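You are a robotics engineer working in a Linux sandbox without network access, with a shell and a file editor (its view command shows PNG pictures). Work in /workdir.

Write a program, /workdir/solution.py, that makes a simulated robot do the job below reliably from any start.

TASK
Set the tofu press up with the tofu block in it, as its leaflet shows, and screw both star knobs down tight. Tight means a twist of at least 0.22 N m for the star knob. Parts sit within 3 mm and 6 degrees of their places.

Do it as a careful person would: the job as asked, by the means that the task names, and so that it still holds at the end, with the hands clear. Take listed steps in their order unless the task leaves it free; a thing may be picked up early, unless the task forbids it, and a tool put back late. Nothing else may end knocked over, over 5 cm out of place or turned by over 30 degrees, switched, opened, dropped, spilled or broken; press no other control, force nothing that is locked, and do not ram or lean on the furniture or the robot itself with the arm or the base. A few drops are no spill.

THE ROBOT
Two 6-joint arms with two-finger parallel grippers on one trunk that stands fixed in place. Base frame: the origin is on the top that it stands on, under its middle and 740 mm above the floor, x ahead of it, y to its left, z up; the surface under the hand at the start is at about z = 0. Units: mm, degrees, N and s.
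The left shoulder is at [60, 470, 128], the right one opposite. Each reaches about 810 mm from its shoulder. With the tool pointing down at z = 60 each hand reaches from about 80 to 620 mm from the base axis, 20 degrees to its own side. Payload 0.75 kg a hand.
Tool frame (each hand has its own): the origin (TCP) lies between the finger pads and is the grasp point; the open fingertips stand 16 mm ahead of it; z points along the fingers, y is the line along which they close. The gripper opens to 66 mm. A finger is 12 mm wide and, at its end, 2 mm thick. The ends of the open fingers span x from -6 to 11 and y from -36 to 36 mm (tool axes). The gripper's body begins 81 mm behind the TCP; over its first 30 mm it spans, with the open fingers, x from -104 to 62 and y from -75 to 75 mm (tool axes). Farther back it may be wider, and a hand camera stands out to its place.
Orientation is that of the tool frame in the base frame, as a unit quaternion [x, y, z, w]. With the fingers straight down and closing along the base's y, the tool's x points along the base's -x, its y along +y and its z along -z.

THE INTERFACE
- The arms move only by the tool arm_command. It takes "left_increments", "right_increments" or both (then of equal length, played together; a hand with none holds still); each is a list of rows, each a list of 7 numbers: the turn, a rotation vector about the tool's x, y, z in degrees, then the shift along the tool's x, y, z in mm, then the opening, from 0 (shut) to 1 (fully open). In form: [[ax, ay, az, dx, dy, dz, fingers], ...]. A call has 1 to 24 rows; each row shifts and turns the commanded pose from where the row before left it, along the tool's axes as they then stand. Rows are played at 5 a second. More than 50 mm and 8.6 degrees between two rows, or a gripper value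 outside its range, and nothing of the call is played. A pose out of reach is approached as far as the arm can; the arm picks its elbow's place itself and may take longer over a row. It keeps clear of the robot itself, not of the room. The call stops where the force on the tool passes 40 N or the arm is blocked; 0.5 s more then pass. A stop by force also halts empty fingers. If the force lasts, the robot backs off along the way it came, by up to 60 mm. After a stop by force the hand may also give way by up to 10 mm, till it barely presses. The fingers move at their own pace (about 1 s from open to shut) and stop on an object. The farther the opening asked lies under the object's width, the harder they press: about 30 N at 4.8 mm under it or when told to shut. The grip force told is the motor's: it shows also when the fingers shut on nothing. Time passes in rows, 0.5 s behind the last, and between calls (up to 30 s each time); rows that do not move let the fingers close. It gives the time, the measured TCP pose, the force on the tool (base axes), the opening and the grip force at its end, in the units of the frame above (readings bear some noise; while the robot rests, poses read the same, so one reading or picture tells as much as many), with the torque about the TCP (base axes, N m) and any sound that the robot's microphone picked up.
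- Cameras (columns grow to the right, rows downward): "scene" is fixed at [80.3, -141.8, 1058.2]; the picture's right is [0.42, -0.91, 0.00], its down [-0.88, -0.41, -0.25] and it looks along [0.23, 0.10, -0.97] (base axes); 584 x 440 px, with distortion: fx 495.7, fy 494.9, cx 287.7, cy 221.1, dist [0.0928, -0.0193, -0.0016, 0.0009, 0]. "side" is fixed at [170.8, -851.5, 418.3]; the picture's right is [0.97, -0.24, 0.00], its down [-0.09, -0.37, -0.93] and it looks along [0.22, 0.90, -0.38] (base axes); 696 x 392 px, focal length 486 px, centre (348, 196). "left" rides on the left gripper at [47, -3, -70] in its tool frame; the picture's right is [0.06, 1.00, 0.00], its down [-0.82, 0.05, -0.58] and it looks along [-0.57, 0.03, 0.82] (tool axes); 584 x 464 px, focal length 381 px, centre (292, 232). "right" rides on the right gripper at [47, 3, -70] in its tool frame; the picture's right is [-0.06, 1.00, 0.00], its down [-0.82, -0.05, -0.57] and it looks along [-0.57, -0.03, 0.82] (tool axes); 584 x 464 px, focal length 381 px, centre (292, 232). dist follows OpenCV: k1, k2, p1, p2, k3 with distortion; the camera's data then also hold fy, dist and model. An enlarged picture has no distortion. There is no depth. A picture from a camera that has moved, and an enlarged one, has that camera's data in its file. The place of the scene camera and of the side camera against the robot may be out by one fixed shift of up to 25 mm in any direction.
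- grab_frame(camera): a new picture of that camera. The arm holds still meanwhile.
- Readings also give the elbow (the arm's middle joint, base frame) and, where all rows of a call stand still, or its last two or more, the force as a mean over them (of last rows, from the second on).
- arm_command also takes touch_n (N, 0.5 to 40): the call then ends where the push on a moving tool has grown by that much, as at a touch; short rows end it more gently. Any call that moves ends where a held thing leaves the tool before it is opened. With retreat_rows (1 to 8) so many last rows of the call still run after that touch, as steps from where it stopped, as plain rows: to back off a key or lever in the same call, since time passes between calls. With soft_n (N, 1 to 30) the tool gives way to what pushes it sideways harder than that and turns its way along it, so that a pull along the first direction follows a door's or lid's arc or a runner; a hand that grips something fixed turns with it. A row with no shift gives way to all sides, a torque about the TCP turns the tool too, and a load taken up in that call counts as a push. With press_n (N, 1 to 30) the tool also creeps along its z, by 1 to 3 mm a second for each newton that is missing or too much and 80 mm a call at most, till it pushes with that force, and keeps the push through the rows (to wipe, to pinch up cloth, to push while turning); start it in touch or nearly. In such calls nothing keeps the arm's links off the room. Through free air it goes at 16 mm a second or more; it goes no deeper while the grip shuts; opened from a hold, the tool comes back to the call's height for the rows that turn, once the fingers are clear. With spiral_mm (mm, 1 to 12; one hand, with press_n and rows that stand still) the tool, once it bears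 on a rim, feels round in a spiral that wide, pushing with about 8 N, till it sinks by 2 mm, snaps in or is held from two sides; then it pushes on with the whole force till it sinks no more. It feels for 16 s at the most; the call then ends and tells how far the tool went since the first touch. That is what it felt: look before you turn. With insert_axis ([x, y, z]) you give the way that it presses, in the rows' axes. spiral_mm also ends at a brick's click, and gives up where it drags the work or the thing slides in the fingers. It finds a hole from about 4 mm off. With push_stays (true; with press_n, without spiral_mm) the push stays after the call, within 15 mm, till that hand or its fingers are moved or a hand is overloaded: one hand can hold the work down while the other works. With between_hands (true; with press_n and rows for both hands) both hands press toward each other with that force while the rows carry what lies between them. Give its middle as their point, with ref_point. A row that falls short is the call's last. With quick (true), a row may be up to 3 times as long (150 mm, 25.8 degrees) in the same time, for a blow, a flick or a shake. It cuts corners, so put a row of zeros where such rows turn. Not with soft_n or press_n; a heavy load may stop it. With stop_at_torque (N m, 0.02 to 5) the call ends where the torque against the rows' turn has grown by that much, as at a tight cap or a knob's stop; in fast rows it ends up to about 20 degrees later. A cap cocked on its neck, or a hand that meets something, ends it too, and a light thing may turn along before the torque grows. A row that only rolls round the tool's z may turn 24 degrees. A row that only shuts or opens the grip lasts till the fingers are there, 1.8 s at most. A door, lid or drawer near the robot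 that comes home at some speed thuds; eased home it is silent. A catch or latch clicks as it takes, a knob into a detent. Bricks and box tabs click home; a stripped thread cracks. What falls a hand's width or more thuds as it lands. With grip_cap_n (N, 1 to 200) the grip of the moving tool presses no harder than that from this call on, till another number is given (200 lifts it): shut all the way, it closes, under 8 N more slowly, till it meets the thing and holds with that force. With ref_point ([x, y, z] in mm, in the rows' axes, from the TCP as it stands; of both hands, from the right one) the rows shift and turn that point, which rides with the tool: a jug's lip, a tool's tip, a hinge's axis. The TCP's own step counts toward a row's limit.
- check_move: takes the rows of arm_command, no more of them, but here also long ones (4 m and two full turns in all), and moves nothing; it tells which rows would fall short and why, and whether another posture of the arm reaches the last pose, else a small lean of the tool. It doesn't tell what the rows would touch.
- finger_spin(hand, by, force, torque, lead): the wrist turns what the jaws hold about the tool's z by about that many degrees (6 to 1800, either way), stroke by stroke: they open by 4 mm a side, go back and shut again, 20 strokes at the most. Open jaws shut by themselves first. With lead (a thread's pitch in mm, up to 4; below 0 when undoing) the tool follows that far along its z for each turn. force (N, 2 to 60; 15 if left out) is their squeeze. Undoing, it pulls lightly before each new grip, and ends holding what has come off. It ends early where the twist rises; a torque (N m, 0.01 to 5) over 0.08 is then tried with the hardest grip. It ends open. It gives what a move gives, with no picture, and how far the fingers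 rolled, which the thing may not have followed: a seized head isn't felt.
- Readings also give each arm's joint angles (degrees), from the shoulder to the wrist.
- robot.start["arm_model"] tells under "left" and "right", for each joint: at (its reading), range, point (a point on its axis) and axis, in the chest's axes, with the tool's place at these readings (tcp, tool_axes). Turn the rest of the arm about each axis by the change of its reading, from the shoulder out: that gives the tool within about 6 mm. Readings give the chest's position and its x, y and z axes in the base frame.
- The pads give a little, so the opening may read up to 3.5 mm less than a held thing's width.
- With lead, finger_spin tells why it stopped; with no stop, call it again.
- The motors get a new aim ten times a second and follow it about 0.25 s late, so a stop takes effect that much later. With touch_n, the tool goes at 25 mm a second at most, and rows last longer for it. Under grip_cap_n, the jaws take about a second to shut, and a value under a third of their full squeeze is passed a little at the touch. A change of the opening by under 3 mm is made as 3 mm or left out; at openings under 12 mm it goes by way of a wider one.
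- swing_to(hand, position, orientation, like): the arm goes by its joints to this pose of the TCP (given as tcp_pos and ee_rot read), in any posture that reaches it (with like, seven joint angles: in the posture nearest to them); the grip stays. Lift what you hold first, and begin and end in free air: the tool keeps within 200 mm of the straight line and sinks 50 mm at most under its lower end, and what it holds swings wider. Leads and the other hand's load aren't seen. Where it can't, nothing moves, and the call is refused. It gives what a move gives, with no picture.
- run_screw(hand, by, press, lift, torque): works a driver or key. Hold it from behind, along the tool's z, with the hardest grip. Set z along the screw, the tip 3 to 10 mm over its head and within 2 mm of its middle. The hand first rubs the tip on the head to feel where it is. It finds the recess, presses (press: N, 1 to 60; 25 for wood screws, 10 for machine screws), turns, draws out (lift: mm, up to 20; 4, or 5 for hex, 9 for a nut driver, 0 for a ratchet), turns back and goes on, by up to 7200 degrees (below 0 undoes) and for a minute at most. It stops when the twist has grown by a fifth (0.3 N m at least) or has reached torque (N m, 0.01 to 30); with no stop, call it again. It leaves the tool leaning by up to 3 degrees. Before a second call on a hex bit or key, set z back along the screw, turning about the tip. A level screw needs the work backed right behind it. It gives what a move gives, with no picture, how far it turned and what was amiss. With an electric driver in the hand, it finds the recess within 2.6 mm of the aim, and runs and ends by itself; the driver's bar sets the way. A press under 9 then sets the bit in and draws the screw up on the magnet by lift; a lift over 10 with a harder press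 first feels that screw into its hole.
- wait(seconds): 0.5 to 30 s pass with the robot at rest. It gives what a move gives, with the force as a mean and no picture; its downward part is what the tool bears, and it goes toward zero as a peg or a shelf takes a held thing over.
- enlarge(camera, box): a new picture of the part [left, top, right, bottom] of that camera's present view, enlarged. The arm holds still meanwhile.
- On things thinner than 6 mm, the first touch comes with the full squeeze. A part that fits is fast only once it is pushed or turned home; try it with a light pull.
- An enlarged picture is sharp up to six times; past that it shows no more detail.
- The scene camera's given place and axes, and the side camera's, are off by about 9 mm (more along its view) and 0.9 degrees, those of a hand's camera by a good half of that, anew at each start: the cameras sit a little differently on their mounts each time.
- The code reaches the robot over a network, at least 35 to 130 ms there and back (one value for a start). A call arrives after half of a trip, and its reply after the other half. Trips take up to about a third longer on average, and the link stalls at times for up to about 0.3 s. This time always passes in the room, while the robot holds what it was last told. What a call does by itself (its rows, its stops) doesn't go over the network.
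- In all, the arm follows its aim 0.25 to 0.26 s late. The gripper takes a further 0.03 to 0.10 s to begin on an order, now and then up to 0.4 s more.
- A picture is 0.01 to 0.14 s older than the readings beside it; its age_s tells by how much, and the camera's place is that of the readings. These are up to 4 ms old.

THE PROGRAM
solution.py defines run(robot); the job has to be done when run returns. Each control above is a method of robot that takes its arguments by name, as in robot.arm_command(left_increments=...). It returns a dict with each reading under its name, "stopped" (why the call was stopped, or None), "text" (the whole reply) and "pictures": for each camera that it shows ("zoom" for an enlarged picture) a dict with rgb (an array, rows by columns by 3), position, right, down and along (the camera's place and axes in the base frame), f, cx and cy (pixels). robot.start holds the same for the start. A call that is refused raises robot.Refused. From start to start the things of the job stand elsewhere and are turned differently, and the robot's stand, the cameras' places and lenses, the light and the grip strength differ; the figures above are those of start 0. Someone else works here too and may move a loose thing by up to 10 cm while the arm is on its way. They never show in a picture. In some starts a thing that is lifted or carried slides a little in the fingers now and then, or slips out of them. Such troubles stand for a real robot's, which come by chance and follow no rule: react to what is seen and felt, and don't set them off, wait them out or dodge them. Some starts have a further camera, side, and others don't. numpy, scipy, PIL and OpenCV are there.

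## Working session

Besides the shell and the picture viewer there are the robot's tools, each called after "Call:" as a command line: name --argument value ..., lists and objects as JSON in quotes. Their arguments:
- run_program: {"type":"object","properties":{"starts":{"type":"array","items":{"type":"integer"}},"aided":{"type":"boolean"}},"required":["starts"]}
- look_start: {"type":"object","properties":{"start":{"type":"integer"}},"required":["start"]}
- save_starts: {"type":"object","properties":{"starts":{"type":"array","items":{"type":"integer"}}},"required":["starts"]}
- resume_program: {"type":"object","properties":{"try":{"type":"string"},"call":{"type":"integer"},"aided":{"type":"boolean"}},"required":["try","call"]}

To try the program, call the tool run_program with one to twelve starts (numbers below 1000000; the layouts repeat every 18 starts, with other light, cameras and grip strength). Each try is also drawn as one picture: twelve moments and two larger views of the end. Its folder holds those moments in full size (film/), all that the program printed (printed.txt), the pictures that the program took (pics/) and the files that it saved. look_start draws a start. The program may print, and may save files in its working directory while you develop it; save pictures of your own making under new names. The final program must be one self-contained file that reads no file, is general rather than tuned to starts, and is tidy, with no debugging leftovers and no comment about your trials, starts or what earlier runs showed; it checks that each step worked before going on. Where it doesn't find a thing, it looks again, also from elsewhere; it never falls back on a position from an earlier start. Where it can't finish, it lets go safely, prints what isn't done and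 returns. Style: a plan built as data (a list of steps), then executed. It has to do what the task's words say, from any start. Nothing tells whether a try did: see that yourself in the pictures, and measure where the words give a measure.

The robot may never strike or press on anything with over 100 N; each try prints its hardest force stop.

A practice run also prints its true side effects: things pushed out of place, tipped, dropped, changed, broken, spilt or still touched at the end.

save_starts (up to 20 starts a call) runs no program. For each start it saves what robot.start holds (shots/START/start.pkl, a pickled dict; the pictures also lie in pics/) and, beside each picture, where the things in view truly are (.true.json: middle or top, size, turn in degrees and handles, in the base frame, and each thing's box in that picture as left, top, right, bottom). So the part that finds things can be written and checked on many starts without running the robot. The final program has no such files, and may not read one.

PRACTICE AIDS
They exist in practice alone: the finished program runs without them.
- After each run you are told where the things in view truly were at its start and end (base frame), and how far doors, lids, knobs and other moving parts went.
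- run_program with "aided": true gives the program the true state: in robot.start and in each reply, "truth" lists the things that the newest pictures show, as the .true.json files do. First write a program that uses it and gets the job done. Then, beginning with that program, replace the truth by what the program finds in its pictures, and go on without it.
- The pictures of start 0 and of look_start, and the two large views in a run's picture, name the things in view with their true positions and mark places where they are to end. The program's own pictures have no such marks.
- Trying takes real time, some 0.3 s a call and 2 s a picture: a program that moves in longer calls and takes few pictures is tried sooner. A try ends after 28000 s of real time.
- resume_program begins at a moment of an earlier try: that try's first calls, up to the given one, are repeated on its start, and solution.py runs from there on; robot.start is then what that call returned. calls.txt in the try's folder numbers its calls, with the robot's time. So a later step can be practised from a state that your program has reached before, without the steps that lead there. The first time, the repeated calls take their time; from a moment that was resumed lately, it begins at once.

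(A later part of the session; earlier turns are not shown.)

Call:
run_program --starts '[143,144,145,146,147,148,149,150,151,152,153,154]'

```text
start 143: the program ran to its end; ended at 1288 s after 1025 calls; force stops 0; side effects: none; picture: runs/079_start143/film.png
truly, at the start (base frame, mm): press base middle [259.0, 63.0, 66.0], turned -102.0 degrees; drip pan middle [378.0, 320.0, 11.0], turned -83.0 degrees; draining grid middle [136.0, 286.0, 19.0], turned 105.0 degrees; tofu block middle [269.0, 482.0, 25.0], turned -93.0 degrees; pressing board middle [414.0, -257.0, 17.0], turned 20.0 degrees; steel collar middle [391.0, 194.0, 4.0], turned 145.0 degrees; spacer sleeve middle [325.0, -426.0, 12.0], turned -127.0 degrees; steel collar middle [70.0, -253.0, 4.0], turned -120.0 degrees; spacer sleeve middle [419.0, 82.0, 12.0], turned -175.0 degrees; star knob middle [311.0, -120.0, 11.0], turned -144.0 degrees; star knob middle [239.0, -215.0, 11.0], turned 53.0 degrees; tofu press leaflet middle [576.0, 65.0, 133.0], turned -90.0 degrees
truly, at the end (base frame, mm): press base middle [259.0, 63.0, 66.0], turned -102.0 degrees; drip pan middle [259.0, 62.0, 31.0], turned -102.0 degrees; draining grid middle [259.0, 63.0, 43.0], turned 78.0 degrees; tofu block middle [259.0, 63.0, 53.0], turned 78.0 degrees; pressing board middle [259.0, 63.0, 91.0], turned 78.0 degrees; steel collar middle [276.0, 151.0, 92.0], turned 104.0 degrees; spacer sleeve middle [241.0, -24.0, 108.0], turned -79.0 degrees; steel collar middle [240.0, -25.0, 92.0], turned -137.0 degrees; spacer sleeve middle [277.0, 151.0, 108.0], turned -175.0 degrees; star knob middle [277.0, 152.0, 130.0], turned -125.0 degrees; star knob middle [240.0, -25.0, 130.0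], turned 75.0 degrees; tofu dish middle [269.0, 481.0, 5.0], turned -93.0 degrees; salt pot middle [257.0, -740.0, 21.0], turned -90.0 degrees; juice glass middle [347.0, -740.0, 43.0], turned -90.0 degrees; oil cruet middle [367.0, -840.0, 46.0], turned -90.0 degrees
The press is set up with the tofu in it, and both star knobs are tight.

start 144: the program ran to its end; ended at 1491 s after 1190 calls; force stops 0; side effects: none; picture: runs/079_start144/film.png
truly, at the start (base frame, mm): press base middle [406.0, 10.0, 66.0], turned -83.0 degrees; drip pan middle [366.0, 241.0, 11.0], turned -105.0 degrees; draining grid middle [153.0, 69.0, 19.0], turned -53.0 degrees; tofu block middle [410.0, 428.0, 25.0], turned -78.0 degrees; pressing board middle [441.0, -236.0, 17.0], turned -85.0 degrees; steel collar middle [252.0, -123.0, 4.0], turned 68.0 degrees; spacer sleeve middle [647.0, -235.0, 12.0], turned -126.0 degrees; steel collar middle [180.0, -301.0, 4.0], turned -48.0 degrees; spacer sleeve middle [275.0, -51.0, 12.0], turned -139.0 degrees; star knob middle [323.0, -210.0, 11.0], turned -86.0 degrees; star knob middle [381.0, -415.0, 11.0], turned -90.0 degrees; tofu press leaflet middle [613.0, 43.0, 133.0], turned -90.0 degrees
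truly, at the end (base frame, mm): press base middle [405.0, 9.0, 66.0], turned -84.0 degrees; drip pan middle [405.0, 10.0, 31.0], turned -84.0 degrees; draining grid middle [404.0, 10.0, 43.0], turned -83.0 degrees; tofu block middle [405.0, 9.0, 53.0], turned -83.0 degrees; pressing board middle [404.0, 10.0, 91.0], turned -83.0 degrees; steel collar middle [415.0, -80.0, 92.0], turned 50.0 degrees; spacer sleeve middle [396.0, 98.0, 108.0], turned -20.0 degrees; steel collar middle [395.0, 99.0, 92.0], turned -29.0 degrees; spacer sleeve middle [415.0, -80.0, 108.0], turned -151.0 degrees; star knob middle [415.0, -81.0, 130.0], turned -110.0 degrees; star knob middle [395.0, 98.0, 130.0], turned -23.0 degrees; tofu dish middle [410.0, 428.0, 5.0], turned -78.0 degrees; juice glass middle [397.0, -790.0, 43.0], turned -90.0 degrees
The press is set up with the tofu in it, and both star knobs are tight.

start 145: the program ran to its end; ended at 1595 s after 1310 calls; force stops 0; side effects: none; picture: runs/079_start145/film.png
truly, at the start (base frame, mm): press base middle [393.0, -30.0, 66.0], turned 100.0 degrees; drip pan middle [151.0, 35.0, 11.0], turned -79.0 degrees; draining grid middle [286.0, 256.0, 19.0], turned -64.0 degrees; tofu block middle [447.0, 409.0, 25.0], turned -65.0 degrees; pressing board middle [454.0, -301.0, 17.0], turned 92.0 degrees; steel collar middle [267.0, -81.0, 4.0], turned -26.0 degrees; spacer sleeve middle [246.0, 53.0, 12.0], turned 87.0 degrees; steel collar middle [372.0, -348.0, 4.0], turned 158.0 degrees; spacer sleeve middle [96.0, -200.0, 12.0], turned -141.0 degrees; star knob middle [189.0, -349.0, 11.0], turned -107.0 degrees; star knob middle [348.0, -231.0, 11.0], turned -116.0 degrees; tofu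 press leaflet middle [609.0, 53.0, 133.0], turned -92.0 degrees; tofu dish middle [447.0, 409.0, 5.0], turned -65.0 degrees
truly, at the end (base frame, mm): press base middle [393.0, -30.0, 66.0], turned 100.0 degrees; drip pan middle [393.0, -29.0, 31.0], turned -80.0 degrees; draining grid middle [393.0, -31.0, 43.0], turned -80.0 degrees; tofu block middle [392.0, -30.0, 53.0], turned 100.0 degrees; pressing board middle [393.0, -30.0, 91.0], turned -80.0 degrees; steel collar middle [378.0, 58.0, 92.0], turned -29.0 degrees; spacer sleeve middle [378.0, 58.0, 108.0], turned 96.0 degrees; steel collar middle [409.0, -118.0, 92.0], turned 178.0 degrees; spacer sleeve middle [409.0, -118.0, 108.0], turned 178.0 degrees; star knob middle [377.0, 59.0, 130.0], turned -92.0 degrees; star knob middle [409.0, -119.0, 130.0], turned -104.0 degrees; tofu dish middle [447.0, 409.0, 5.0], turned -65.0 degrees; salt pot middle [307.0, -790.0, 21.0], turned -90.0 degrees; juice glass middle [397.0, -790.0, 43.0], turned -90.0 degrees
truly, parts that move: light switch rocker turns from -7 (shut) to 7 (open) degrees: 7 at the start, 7 to 7 on the way, 7 at the end
The press is set up with the tofu in it, and both star knobs are tight.

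start 146: the program ran to its end; ended at 962 s after 787 calls; force stops 0; side effects: none; picture: runs/079_start146/film.png
truly, at the start (base frame, mm): press base middle [406.0, -10.0, 66.0], turned -70.0 degrees; drip pan middle [427.0, 209.0, 11.0], turned 16.0 degrees; draining grid middle [210.0, 263.0, 19.0], turned -44.0 degrees; tofu block middle [341.0, 453.0, 25.0], turned -67.0 degrees; pressing board middle [421.0, -331.0, 17.0], turned -7.0 degrees; steel collar middle [178.0, 84.0, 4.0], turned 143.0 degrees; spacer sleeve middle [222.0, -177.0, 12.0], turned -22.0 degrees; steel collar middle [246.0, -29.0, 4.0], turned 5.0 degrees; spacer sleeve middle [287.0, -180.0, 12.0], turned 23.0 degrees; star knob middle [53.0, -219.0, 11.0], turned -8.0 degrees; star knob middle [117.0, -95.0, 11.0], turned 94.0 degrees; tofu press leaflet middle [626.0, 15.0, 133.0], turned -90.0 degrees
truly, at the end (base frame, mm): press base middle [406.0, -10.0, 66.0], turned -70.0 degrees; drip pan middle [406.0, -9.0, 31.0], turned -70.0 degrees; draining grid middle [406.0, -10.0, 43.0], turned 110.0 degrees; tofu block middle [406.0, -10.0, 53.0], turned -70.0 degrees; pressing board middle [406.0, -10.0, 91.0], turned 110.0 degrees; steel collar middle [376.0, 75.0, 92.0], turned 149.0 degrees; spacer sleeve middle [199.0, 131.0, 10.0], turned 12.0 degrees; steel collar middle [436.0, -94.0, 92.0], turned -12.0 degrees; spacer sleeve middle [437.0, -94.0, 108.0], turned 11.0 degrees; star knob middle [53.0, -219.0, 11.0], turned -8.0 degrees; star knob middle [117.0, -95.0, 11.0], turned 94.0 degrees; tofu dish middle [340.0, 453.0, 5.0], turned -67.0 degrees; salt pot middle [307.0, -790.0, 21.0], turned -90.0 degrees; juice glass middle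 [397.0, -790.0, 43.0], turned -90.0 degrees
Stopped: no hand can take the spacer sleeve to its place. Not done: put a spacer sleeve on the second rod; put a star knob on the first rod; run the first knob down to its sleeve; put a star knob on the second rod; run the second knob down to its sleeve; screw the first knob tight; screw the second knob tight; take the hands away.

start 147: the program ran to its end; ended at 1448 s after 1082 calls; force stops 0; side effects: none; picture: runs/079_start147/film.png
truly, at the start (base frame, mm): press base middle [314.0, 2.0, 66.0], turned 85.0 degrees; drip pan middle [442.0, 417.0, 11.0], turned -71.0 degrees; draining grid middle [190.0, 292.0, 19.0], turned 24.0 degrees; tofu block middle [255.0, 448.0, 25.0], turned -83.0 degrees; pressing board middle [485.0, -304.0, 17.0], turned 69.0 degrees; steel collar middle [132.0, -119.0, 4.0], turned 142.0 degrees; spacer sleeve middle [314.0, -337.0, 12.0], turned -124.0 degrees; steel collar middle [79.0, 24.0, 4.0], turned -110.0 degrees; spacer sleeve middle [445.0, -64.0, 12.0], turned -142.0 degrees; star knob middle [147.0, -212.0, 11.0], turned -5.0 degrees; star knob middle [80.0, -261.0, 11.0], turned 135.0 degrees; tofu press leaflet middle [577.0, 61.0, 133.0], turned -89.0 degrees
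truly, at the end (base frame, mm): press base middle [314.0, 2.0, 66.0], turned 85.0 degrees; drip pan middle [314.0, 2.0, 31.0], turned -95.0 degrees; draining grid middle [315.0, 2.0, 43.0], turned -95.0 degrees; tofu block middle [314.0, 2.0, 53.0], turned -95.0 degrees; pressing board middle [314.0, 2.0, 91.0], turned 85.0 degrees; steel collar middle [322.0, 92.0, 92.0], turned 144.0 degrees; spacer sleeve middle [306.0, -87.0, 108.0], turned -93.0 degrees; steel collar middle [306.0, -88.0, 92.0], turned -61.0 degrees; spacer sleeve middle [322.0, 91.0, 108.0], turned -135.0 degrees; star knob middle [322.0, 92.0, 130.0], turned 10.0 degrees; star knob middle [306.0, -87.0, 130.0], turned 94.0 degrees; tofu dish middle [255.0, 448.0, 5.0], turned -83.0 degrees; salt pot middle [257.0, -740.0, 21.0], turned -90.0 degrees; juice glass middle [347.0, -740.0, 43.0], turned -90.0 degrees; oil cruet middle [367.0, -840.0, 46.0], turned -90.0 degrees
truly, parts that move: light switch rocker turns from -7 (shut) to 7 (open) degrees: 7 at the start, 7 to 7 on the way, 7 at the end
The press is set up with the tofu in it, and both star knobs are tight.

start 148: the program ran to its end; ended at 1327 s after 1109 calls; force stops 0; side effects: none; picture: runs/079_start148/film.png
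truly, at the start (base frame, mm): press base middle [397.0, -1.0, 66.0], turned 113.0 degrees; drip pan middle [337.0, 217.0, 11.0], turned -7.0 degrees; draining grid middle [153.0, 90.0, 19.0], turned -102.0 degrees; tofu block middle [267.0, 377.0, 25.0], turned -75.0 degrees; pressing board middle [451.0, -273.0, 17.0], turned -87.0 degrees; steel collar middle [300.0, -221.0, 4.0], turned -68.0 degrees; spacer sleeve middle [183.0, -407.0, 12.0], turned 8.0 degrees; steel collar middle [179.0, -39.0, 4.0], turned -53.0 degrees; spacer sleeve middle [156.0, -310.0, 12.0], turned -88.0 degrees; star knob middle [104.0, -117.0, 11.0], turned -85.0 degrees; star knob middle [351.0, -343.0, 11.0], turned 102.0 degrees; tofu dish middle [267.0, 377.0, 5.0], turned -75.0 degrees
truly, at the end (base frame, mm): press base middle [396.0, -2.0, 66.0], turned 112.0 degrees; drip pan middle [395.0, -2.0, 31.0], turned -67.0 degrees; draining grid middle [395.0, -3.0, 43.0], turned -68.0 degrees; tofu block middle [396.0, -2.0, 53.0], turned -67.0 degrees; pressing board middle [396.0, -2.0, 91.0], turned 112.0 degrees; steel collar middle [430.0, -85.0, 92.0], turned -71.0 degrees; spacer sleeve middle [362.0, 80.0, 108.0], turned 63.0 degrees; steel collar middle [362.0, 80.0, 92.0], turned -17.0 degrees; spacer sleeve middle [431.0, -85.0, 108.0], turned -95.0 degrees; star knob middle [362.0, 81.0, 130.0], turned -91.0 degrees; star knob middle [430.0, -86.0, 130.0], turned 107.0 degrees; tofu dish middle [267.0, 377.0, 5.0], turned -75.0 degrees; salt pot middle [307.0, -790.0, 21.0], turned -90.0 degrees; juice glass middle [397.0, -790.0, 43.0], turned -90.0 degrees
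The press is set up with the tofu in it, and both star knobs are tight.

start 149: the program ran to its end; ended at 1370 s after 1085 calls; force stops 0; side effects: none; picture: runs/079_start149/film.png
truly, at the start (base frame, mm): press base middle [404.0, -25.0, 66.0], turned 110.0 degrees; drip pan middle [390.0, 219.0, 11.0], turned -56.0 degrees; draining grid middle [152.0, 68.0, 19.0], turned 53.0 degrees; tofu block middle [251.0, 395.0, 25.0], turned -92.0 degrees; pressing board middle [544.0, -302.0, 17.0], turned -168.0 degrees; steel collar middle [282.0, -213.0, 4.0], turned -35.0 degrees; spacer sleeve middle [232.0, -147.0, 12.0], turned -4.0 degrees; steel collar middle [231.0, -61.0, 4.0], turned -114.0 degrees; spacer sleeve middle [393.0, -386.0, 12.0], turned 155.0 degrees; star knob middle [288.0, -327.0, 11.0], turned 100.0 degrees; star knob middle [363.0, -254.0, 11.0], turned -127.0 degrees; tofu press leaflet middle [626.0, 15.0, 133.0], turned -90.0 degrees; tofu dish middle [251.0, 395.0, 5.0], turned -92.0 degrees
truly, at the end (base frame, mm): press base middle [404.0, -24.0, 66.0], turned 111.0 degrees; drip pan middle [403.0, -24.0, 31.0], turned -69.0 degrees; draining grid middle [403.0, -24.0, 43.0], turned 110.0 degrees; tofu block middle [402.0, -24.0, 53.0], turned -70.0 degrees; pressing board middle [403.0, -23.0, 91.0], turned -69.0 degrees; steel collar middle [371.0, 61.0, 92.0], turned -3.0 degrees; spacer sleeve middle [435.0, -108.0, 108.0], turned -25.0 degrees; steel collar middle [435.0, -108.0, 92.0], turned -158.0 degrees; spacer sleeve middle [371.0, 60.0, 108.0], turned -114.0 degrees; star knob middle [372.0, 60.0, 130.0], turned 152.0 degrees; star knob middle [435.0, -108.0, 130.0], turned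 -138.0 degrees; tofu dish middle [251.0, 395.0, 5.0], turned -92.0 degrees; salt pot middle [307.0, -790.0, 21.0], turned -90.0 degrees; juice glass middle [397.0, -790.0, 43.0], turned -90.0 degrees
The press is set up with the tofu in it, and both star knobs are tight.

start 150: the program ran to its end; ended at 1281 s after 1031 calls; force stops 0; side effects: none; picture: runs/079_start150/film.png
truly, at the start (base frame, mm): press base middle [297.0, -48.0, 66.0], turned -13.0 degrees; drip pan middle [397.0, 185.0, 11.0], turned -176.0 degrees; draining grid middle [200.0, 155.0, 19.0], turned -39.0 degrees; tofu block middle [339.0, 407.0, 25.0], turned -79.0 degrees; pressing board middle [427.0, -333.0, 17.0], turned -74.0 degrees; steel collar middle [531.0, -331.0, 4.0], turned -117.0 degrees; spacer sleeve middle [380.0, -168.0, 12.0], turned 85.0 degrees; steel collar middle [129.0, -114.0, 4.0], turned 4.0 degrees; spacer sleeve middle [188.0, -187.0, 12.0], turned -56.0 degrees; star knob middle [280.0, -272.0, 11.0], turned -69.0 degrees; star knob middle [217.0, -401.0, 11.0], turned -49.0 degrees; tofu press leaflet middle [620.0, 2.0, 133.0], turned -88.0 degrees
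truly, at the end (base frame, mm): press base middle [297.0, -51.0, 66.0], turned -14.0 degrees; drip pan middle [297.0, -50.0, 31.0], turned 167.0 degrees; draining grid middle [297.0, -51.0, 43.0], turned -13.0 degrees; tofu block middle [298.0, -51.0, 53.0], turned -14.0 degrees; pressing board middle [296.0, -50.0, 91.0], turned 166.0 degrees; steel collar middle [385.0, -72.0, 92.0], turned -111.0 degrees; spacer sleeve middle [384.0, -72.0, 108.0], turned 83.0 degrees; steel collar middle [210.0, -29.0, 92.0], turned -6.0 degrees; spacer sleeve middle [210.0, -29.0, 108.0], turned -45.0 degrees; star knob middle [384.0, -72.0, 130.0], turned -55.0 degrees; star knob middle [209.0, -30.0, 130.0], turned 5.0 degrees; tofu dish middle [339.0, 407.0, 5.0], turned -79.0 degrees; juice glass middle [397.0, -840.0, 43.0], turned -90.0 degrees
The press is set up with the tofu in it, and both star knobs are tight.

start 151: the program ran to its end; ended at 1420 s after 1108 calls; force stops 0; side effects: none; picture: runs/079_start151/film.png
truly, at the start (base frame, mm): press base middle [174.0, 41.0, 66.0], turned -94.0 degrees; drip pan middle [273.0, 316.0, 11.0], turned -89.0 degrees; draining grid middle [39.0, 274.0, 19.0], turned -88.0 degrees; tofu block middle [296.0, 503.0, 25.0], turned -100.0 degrees; pressing board middle [321.0, -140.0, 17.0], turned -91.0 degrees; steel collar middle [196.0, -221.0, 4.0], turned -57.0 degrees; spacer sleeve middle [301.0, -321.0, 12.0], turned 109.0 degrees; steel collar middle [61.0, -90.0, 4.0], turned 163.0 degrees; spacer sleeve middle [291.0, 143.0, 12.0], turned 121.0 degrees; star knob middle [201.0, -405.0, 11.0], turned -18.0 degrees; star knob middle [421.0, -249.0, 11.0], turned -74.0 degrees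; tofu press leaflet middle [527.0, 63.0, 133.0], turned -91.0 degrees; tofu dish middle [296.0, 503.0, 5.0], turned -100.0 degrees
truly, at the end (base frame, mm): press base middle [174.0, 41.0, 66.0], turned -94.0 degrees; drip pan middle [175.0, 41.0, 31.0], turned -94.0 degrees; draining grid middle [174.0, 41.0, 43.0], turned -94.0 degrees; tofu block middle [173.0, 41.0, 53.0], turned 86.0 degrees; pressing board middle [174.0, 42.0, 91.0], turned -94.0 degrees; steel collar middle [167.0, -48.0, 92.0], turned -39.0 degrees; spacer sleeve middle [167.0, -49.0, 108.0], turned 154.0 degrees; steel collar middle [180.0, 130.0, 92.0], turned 102.0 degrees; spacer sleeve middle [180.0, 130.0, 108.0], turned 66.0 degrees; star knob middle [167.0, -49.0, 130.0], turned -3.0 degrees; star knob middle [180.0, 131.0, 130.0], turned -68.0 degrees; tofu dish middle [296.0, 503.0, 5.0], turned -100.0 degrees; juice glass middle [297.0, -740.0, 43.0], turned -90.0 degrees; salt pot middle [207.0, -740.0, 21.0], turned -90.0 degrees; oil cruet middle [317.0, -840.0, 46.0], turned -90.0 degrees; pepper shaker middle [137.0, -840.0, 31.0], turned -90.0 degrees
truly, parts that move: light switch rocker turns from -7 (shut) to 7 (open) degrees: 7 at the start, 7 to 7 on the way, 7 at the end
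The press is set up with the tofu in it, and both star knobs are tight.

start 152: the program ran to its end; ended at 1364 s after 1108 calls; force stops 0; side effects: none; picture: runs/079_start152/film.png
truly, at the start (base frame, mm): press base middle [335.0, 62.0, 66.0], turned -86.0 degrees; drip pan middle [376.0, 301.0, 11.0], turned -54.0 degrees; draining grid middle [154.0, 258.0, 19.0], turned -3.0 degrees; tofu block middle [392.0, 486.0, 25.0], turned -91.0 degrees; pressing board middle [508.0, -257.0, 17.0], turned 179.0 degrees; steel collar middle [205.0, 135.0, 4.0], turned 21.0 degrees; spacer sleeve middle [276.0, -262.0, 12.0], turned -111.0 degrees; steel collar middle [185.0, 67.0, 4.0], turned 135.0 degrees; spacer sleeve middle [301.0, -164.0, 12.0], turned 85.0 degrees; star knob middle [182.0, -150.0, 11.0], turned -116.0 degrees; star knob middle [361.0, -134.0, 11.0], turned 137.0 degrees; tofu press leaflet middle [621.0, 33.0, 133.0], turned -87.0 degrees
truly, at the end (base frame, mm): press base middle [334.0, 62.0, 66.0], turned -86.0 degrees; drip pan middle [335.0, 63.0, 31.0], turned -86.0 degrees; draining grid middle [334.0, 62.0, 43.0], turned -86.0 degrees; tofu block middle [335.0, 62.0, 53.0], turned 94.0 degrees; pressing board middle [335.0, 62.0, 91.0], turned -86.0 degrees; steel collar middle [329.0, 151.0, 92.0], turned 12.0 degrees; spacer sleeve middle [329.0, 151.0, 108.0], turned -80.0 degrees; steel collar middle [340.0, -27.0, 92.0], turned 117.0 degrees; spacer sleeve middle [340.0, -27.0, 108.0], turned 94.0 degrees; star knob middle [328.0, 152.0, 130.0], turned -95.0 degrees; star knob middle [340.0, -28.0, 130.0], turned 119.0 degrees; tofu dish middle [392.0, 486.0, 5.0], turned -91.0 degrees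; salt pot middle [307.0, -740.0, 21.0], turned -90.0 degrees; juice glass middle [397.0, -740.0, 43.0], turned -90.0 degrees; pepper shaker middle [237.0, -840.0, 31.0], turned -90.0 degrees
truly, parts that move: light switch rocker turns from -7 (shut) to 7 (open) degrees: 7 at the start, 7 to 7 on the way, 7 at the end
The press is set up with the tofu in it, and both star knobs are tight.

start 153: the program ran to its end; ended at 1543 s after 1232 calls; force stops 0; side effects: none; picture: runs/079_start153/film.png
truly, at the start (base frame, mm): press base middle [333.0, 94.0, 66.0], turned 93.0 degrees; drip pan middle [342.0, 300.0, 11.0], turned -90.0 degrees; draining grid middle [116.0, 195.0, 19.0], turned 64.0 degrees; tofu block middle [273.0, 468.0, 25.0], turned -97.0 degrees; pressing board middle [360.0, -215.0, 17.0], turned -97.0 degrees; steel collar middle [14.0, -196.0, 4.0], turned 104.0 degrees; spacer sleeve middle [239.0, -118.0, 12.0], turned 136.0 degrees; steel collar middle [209.0, -62.0, 4.0], turned 87.0 degrees; spacer sleeve middle [127.0, 80.0, 12.0], turned -124.0 degrees; star knob middle [264.0, -401.0, 11.0], turned -154.0 degrees; star knob middle [223.0, -285.0, 11.0], turned 42.0 degrees; tofu press leaflet middle [534.0, 48.0, 133.0], turned -90.0 degrees; tofu dish middle [273.0, 468.0, 5.0], turned -97.0 degrees
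truly, at the end (base frame, mm): press base middle [331.0, 94.0, 66.0], turned 92.0 degrees; drip pan middle [331.0, 94.0, 31.0], turned 92.0 degrees; draining grid middle [331.0, 94.0, 43.0], turned 93.0 degrees; tofu block middle [331.0, 94.0, 53.0], turned 92.0 degrees; pressing board middle [332.0, 94.0, 91.0], turned -88.0 degrees; steel collar middle [328.0, 183.0, 92.0], turned 103.0 degrees; spacer sleeve middle [335.0, 4.0, 108.0], turned 75.0 degrees; steel collar middle [335.0, 4.0, 92.0], turned 124.0 degrees; spacer sleeve middle [328.0, 183.0, 108.0], turned -113.0 degrees; star knob middle [334.0, 4.0, 130.0], turned -141.0 degrees; star knob middle [328.0, 184.0, 130.0], turned 104.0 degrees; tofu dish middle [273.0, 468.0, 5.0], turned -97.0 degrees; juice glass middle [297.0, -740.0, 43.0], turned -90.0 degrees; salt pot middle [207.0, -740.0, 21.0], turned -90.0 degrees; oil cruet middle [317.0, -840.0, 46.0], turned -90.0 degrees; pepper shaker middle [137.0, -840.0, 31.0], turned -90.0 degrees
The press is set up with the tofu in it, and both star knobs are tight.

start 154: the program ran to its end; ended at 1299 s after 1047 calls; force stops 0; side effects: none; picture: runs/079_start154/film.png
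truly, at the start (base frame, mm): press base middle [223.0, 10.0, 66.0], turned 76.0 degrees; drip pan middle [278.0, 260.0, 11.0], turned 179.0 degrees; draining grid middle [74.0, 250.0, 19.0], turned 145.0 degrees; tofu block middle [269.0, 453.0, 25.0], turned -120.0 degrees; pressing board middle [399.0, -330.0, 17.0], turned -12.0 degrees; steel collar middle [199.0, -269.0, 4.0], turned 71.0 degrees; spacer sleeve middle [168.0, -316.0, 12.0], turned 62.0 degrees; steel collar middle [33.0, -185.0, 4.0], turned -155.0 degrees; spacer sleeve middle [88.0, -115.0, 12.0], turned 42.0 degrees; star knob middle [355.0, -88.0, 11.0], turned 87.0 degrees; star knob middle [206.0, -454.0, 11.0], turned 139.0 degrees; tofu press leaflet middle [526.0, 15.0, 133.0], turned -90.0 degrees; juice glass middle [297.0, -790.0, 43.0], turned -90.0 degrees
truly, at the end (base frame, mm): press base middle [223.0, 11.0, 66.0], turned 77.0 degrees; drip pan middle [223.0, 11.0, 31.0], turned 77.0 degrees; draining grid middle [223.0, 12.0, 43.0], turned 77.0 degrees; tofu block middle [224.0, 10.0, 53.0], turned 77.0 degrees; pressing board middle [223.0, 10.0, 91.0], turned 77.0 degrees; steel collar middle [243.0, 98.0, 92.0], turned 66.0 degrees; spacer sleeve middle [202.0, -76.0, 108.0], turned 66.0 degrees; steel collar middle [202.0, -76.0, 92.0], turned 160.0 degrees; spacer sleeve middle [243.0, 98.0, 108.0], turned 38.0 degrees; star knob middle [243.0, 98.0, 130.0], turned 74.0 degrees; star knob middle [202.0, -77.0, 130.0], turned 110.0 degrees; tofu dish middle [269.0, 453.0, 5.0], turned -120.0 degrees; juice glass middle [297.0, -790.0, 43.0], turned -90.0 degrees; salt pot middle [207.0, -790.0, 21.0], turned -90.0 degrees; light switch rocker middle [634.0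, 450.0, 453.0], turned to 7.0 degrees (shut -7.0, open 7.0)
truly, parts that move: light switch rocker turns from -7 (shut) to 7 (open) degrees: 7 at the start, 7 to 7 on the way, 7 at the end
The press is set up with the tofu in it, and both star knobs are tight.
```

View /workdir/runs/079_start146/film.png

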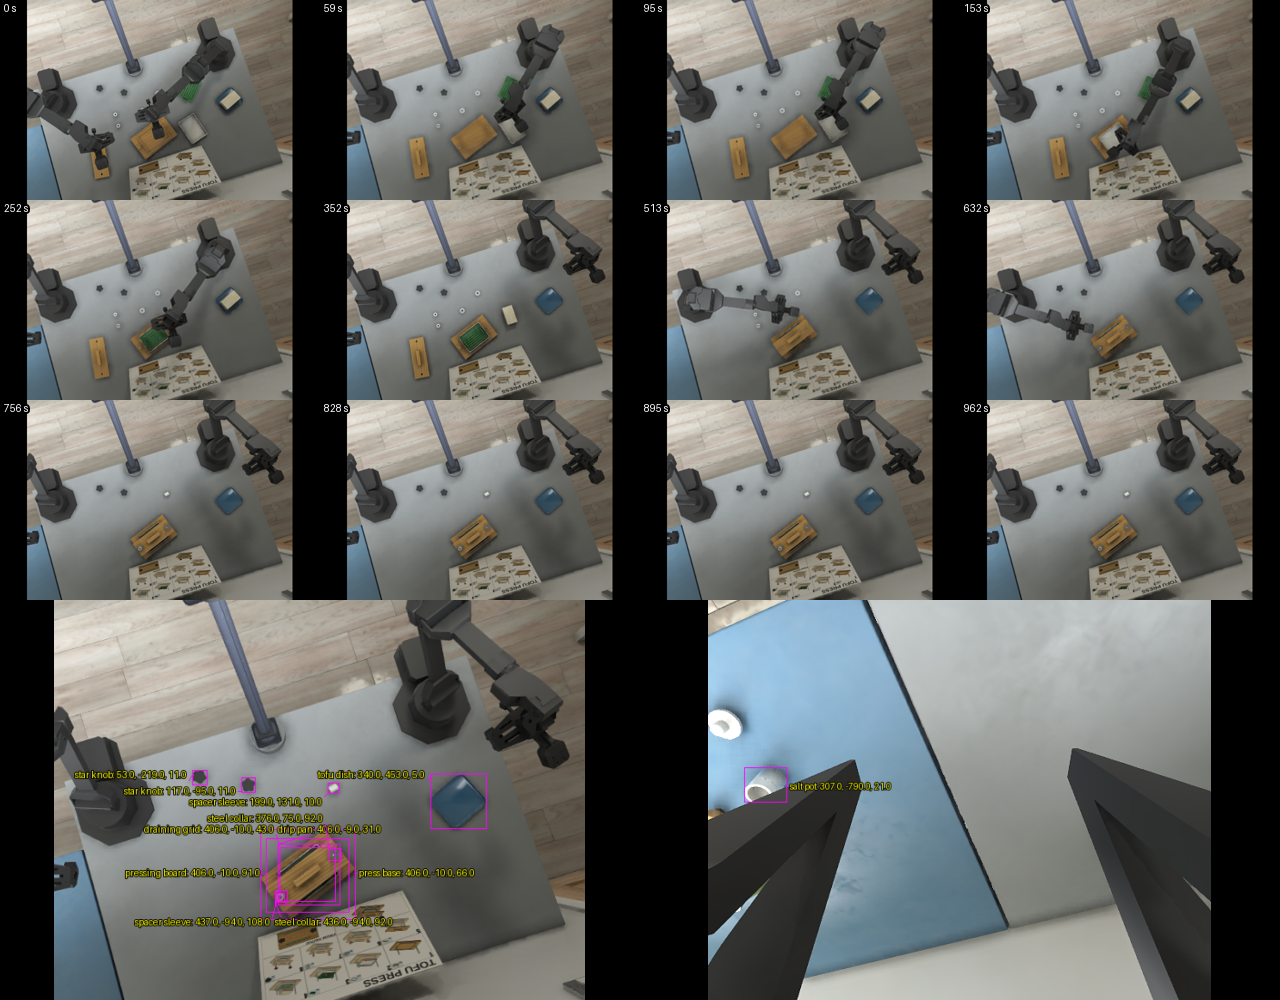

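```bash
cd /workdir; ls runs/079_start146 runs/079_start146/film; ls runs/079_start146/pics | grep png | tail -40; tail -70 runs/079_start146/calls.txt | cut -c1-220
```

```text
runs/079_start146:
calls.txt
film
film.png
pics
printed.txt
solution.py

runs/079_start146/film:
00_0s.png
01_59s.png
02_95s.png
03_153s.png
04_252s.png
05_352s.png
06_513s.png
07_632s.png
08_756s.png
09_828s.png
10_895s.png
11_962s.png
784_zoom.png
785_zoom.png
786_zoom.png
787_zoom.png
788_zoom.png
789_zoom.png
790_zoom.png
791_zoom.png
792_zoom.png
793_zoom.png
796_scene.png
797_zoom.png
798_zoom.png
799_zoom.png
800_zoom.png
801_scene.png
804_scene.png
805_zoom.png
806_zoom.png
807_zoom.png
808_zoom.png
809_scene.png
812_scene.png
813_zoom.png
814_zoom.png
815_zoom.png
816_zoom.png
817_scene.png
820_scene.png
821_zoom.png
822_zoom.png
823_zoom.png
824_zoom.png
825_scene.png
828_scene.png
829_zoom.png
830_zoom.png
831_zoom.png
832_zoom.png
833_scene.png
718 756.2 s enlarge
719 756.3 s enlarge
720 756.5 s grab_frame
721 756.6 s enlarge
722 756.7 s enlarge
723 756.8 s enlarge
724 756.9 s enlarge
725 757.0 s enlarge
726 757.2 s enlarge
727 757.3 s enlarge
728 757.4 s enlarge
729 757.5 s enlarge
730 757.9 s enlarge
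731 758.4 s enlarge
732 758.5 s enlarge
733 758.7 s enlarge
734 759.2 s enlarge
735 759.4 s enlarge
736 759.5 s enlarge
737 759.6 s enlarge
738 759.8 s enlarge
739 760.0 s enlarge
740 760.1 s enlarge
741 760.8 s enlarge
742 761.0 s enlarge
743 761.1 s enlarge
744 761.2 s enlarge
745 761.5 s enlarge
746 792.7 s arm_command
747 793.9 s arm_command
748 794.0 s grab_frame
749 794.1 s enlarge
750 794.5 s enlarge
751 794.6 s enlarge
752 794.7 s enlarge
753 795.0 s grab_frame
754 826.2 s arm_command
755 827.4 s arm_command
756 827.5 s grab_frame
757 827.6 s enlarge
758 828.0 s enlarge
759 828.1 s enlarge
760 828.3 s enlarge
761 828.5 s grab_frame
762 859.7 s arm_command
763 861.0 s arm_command
764 861.1 s grab_frame
765 861.2 s enlarge
766 861.5 s enlarge
767 861.7 s enlarge
768 861.9 s enlarge
769 862.1 s grab_frame
770 893.3 s arm_command
771 894.5 s arm_command
772 894.6 s grab_frame
773 894.8 s enlarge
774 895.1 s enlarge
775 895.3 s enlarge
776 895.4 s enlarge
777 895.6 s grab_frame
778 926.8 s arm_command
779 928.0 s arm_command
780 928.1 s grab_frame
781 928.2 s enlarge
782 928.6 s enlarge
783 928.8 s enlarge
784 928.9 s enlarge
785 929.1 s grab_frame
786 960.3 s arm_command
787 961.5 s arm_command
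```

```bash
cd /workdir; sed -n 640,720p runs/079_start146/calls.txt | cut -c1-100 | paste - - - - ; ls runs/079_start146/pics | grep png | awk -F_ '$1>=680 && $1<=770' | tr '\n' ' '; cat mv; ls src; wc -l src/*
```

```text
640 656.1 s grab_frame	641 656.3 s enlarge	642 656.5 s enlarge	643 657.6 s arm_command
644 658.8 s arm_command	645 659.8 s arm_command	646 660.8 s arm_command	647 661.8 s arm_command
648 662.8 s arm_command	649 664.1 s arm_command	650 666.0 s arm_command	651 667.6 s arm_command
652 667.6 s grab_frame	653 667.8 s enlarge	654 681.5 s arm_command	655 681.6 s grab_frame
656 681.8 s enlarge	657 683.3 s arm_command	658 684.1 s arm_command	659 684.2 s grab_frame
660 684.3 s enlarge	661 686.4 s arm_command	662 687.4 s arm_command	663 688.2 s arm_command
664 689.2 s arm_command	665 690.2 s arm_command	666 691.2 s arm_command	667 692.0 s arm_command
668 692.8 s arm_command	669 694.4 s arm_command	670 696.2 s arm_command	671 696.3 s grab_frame
672 696.4 s enlarge	673 700.1 s arm_command	674 701.1 s arm_command	675 701.9 s arm_command
676 702.0 s grab_frame	677 702.1 s enlarge	678 703.4 s arm_command	679 704.4 s arm_command
680 705.2 s arm_command	681 706.0 s arm_command	682 706.8 s arm_command	683 707.8 s arm_command
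684 709.2 s arm_command	685 711.0 s arm_command	686 712.8 s arm_command	687 718.8 s arm_command
688 723.9 s arm_command	689 724.0 s grab_frame	690 724.1 s enlarge	691 726.3 s arm_command
692 727.1 s arm_command	693 727.9 s arm_command	694 728.7 s arm_command	695 729.5 s arm_command
696 729.6 s grab_frame	697 729.7 s enlarge	698 731.6 s arm_command	699 732.6 s arm_command
700 733.4 s arm_command	701 734.2 s arm_command	702 735.2 s arm_command	703 736.2 s arm_command
704 737.0 s arm_command	705 737.8 s arm_command	706 738.6 s arm_command	707 740.2 s arm_command
708 742.0 s arm_command	709 742.1 s grab_frame	710 742.2 s enlarge	711 745.3 s arm_command
712 747.1 s arm_command	713 749.1 s arm_command	714 750.3 s arm_command	715 755.6 s arm_command
716 755.7 s grab_frame	717 755.8 s enlarge	718 756.2 s enlarge	719 756.3 s enlarge
720 756.5 s grab_frame			
685_right.png 686_zoom.png 687_zoom.png 698_right.png 699_zoom.png 701_right.png 702_zoom.png 705_right.png 706_zoom.png 717_right.png 718_zoom.png 723_right.png 724_zoom.png 736_left.png 737_zoom.png 743_left.png 744_zoom.png 757_left.png 758_zoom.png 764_scene.png 765_zoom.png 766_zoom.png 767_zoom.png 768_scene.png 769_zoom.png 770_zoom.png #!/bin/bash
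# mv RUN from to: compact moves
awk -v a=$2 -v b=$3 '$1>=a && $1<=b' runs/$1/moves.txt | sed 's/  */ /g; s/\[ /[/g; s/ \]/]/g; s/ r \[[^]]*\]//; s/ j \[[^]]*\]//; s/ \[\] / /; s/rows //; s/bas[^ ]* //; s/pan[^ ]* //; s/ f[0-9]* / /' | cut -c1-${4:-170}
a_geometry.py
b_shapes.py
c_vision.py
d_parts.py
e_belief.py
f_rig.py
g_survey.py
h_handler.py
i_job.py
j_knobs.py
k_plan.py
   121 src/a_geometry.py
   130 src/b_shapes.py
   349 src/c_vision.py
   186 src/d_parts.py
   191 src/e_belief.py
   281 src/f_rig.py
   137 src/g_survey.py
   308 src/h_handler.py
   193 src/i_job.py
   243 src/j_knobs.py
    88 src/k_plan.py
  2227 total
```

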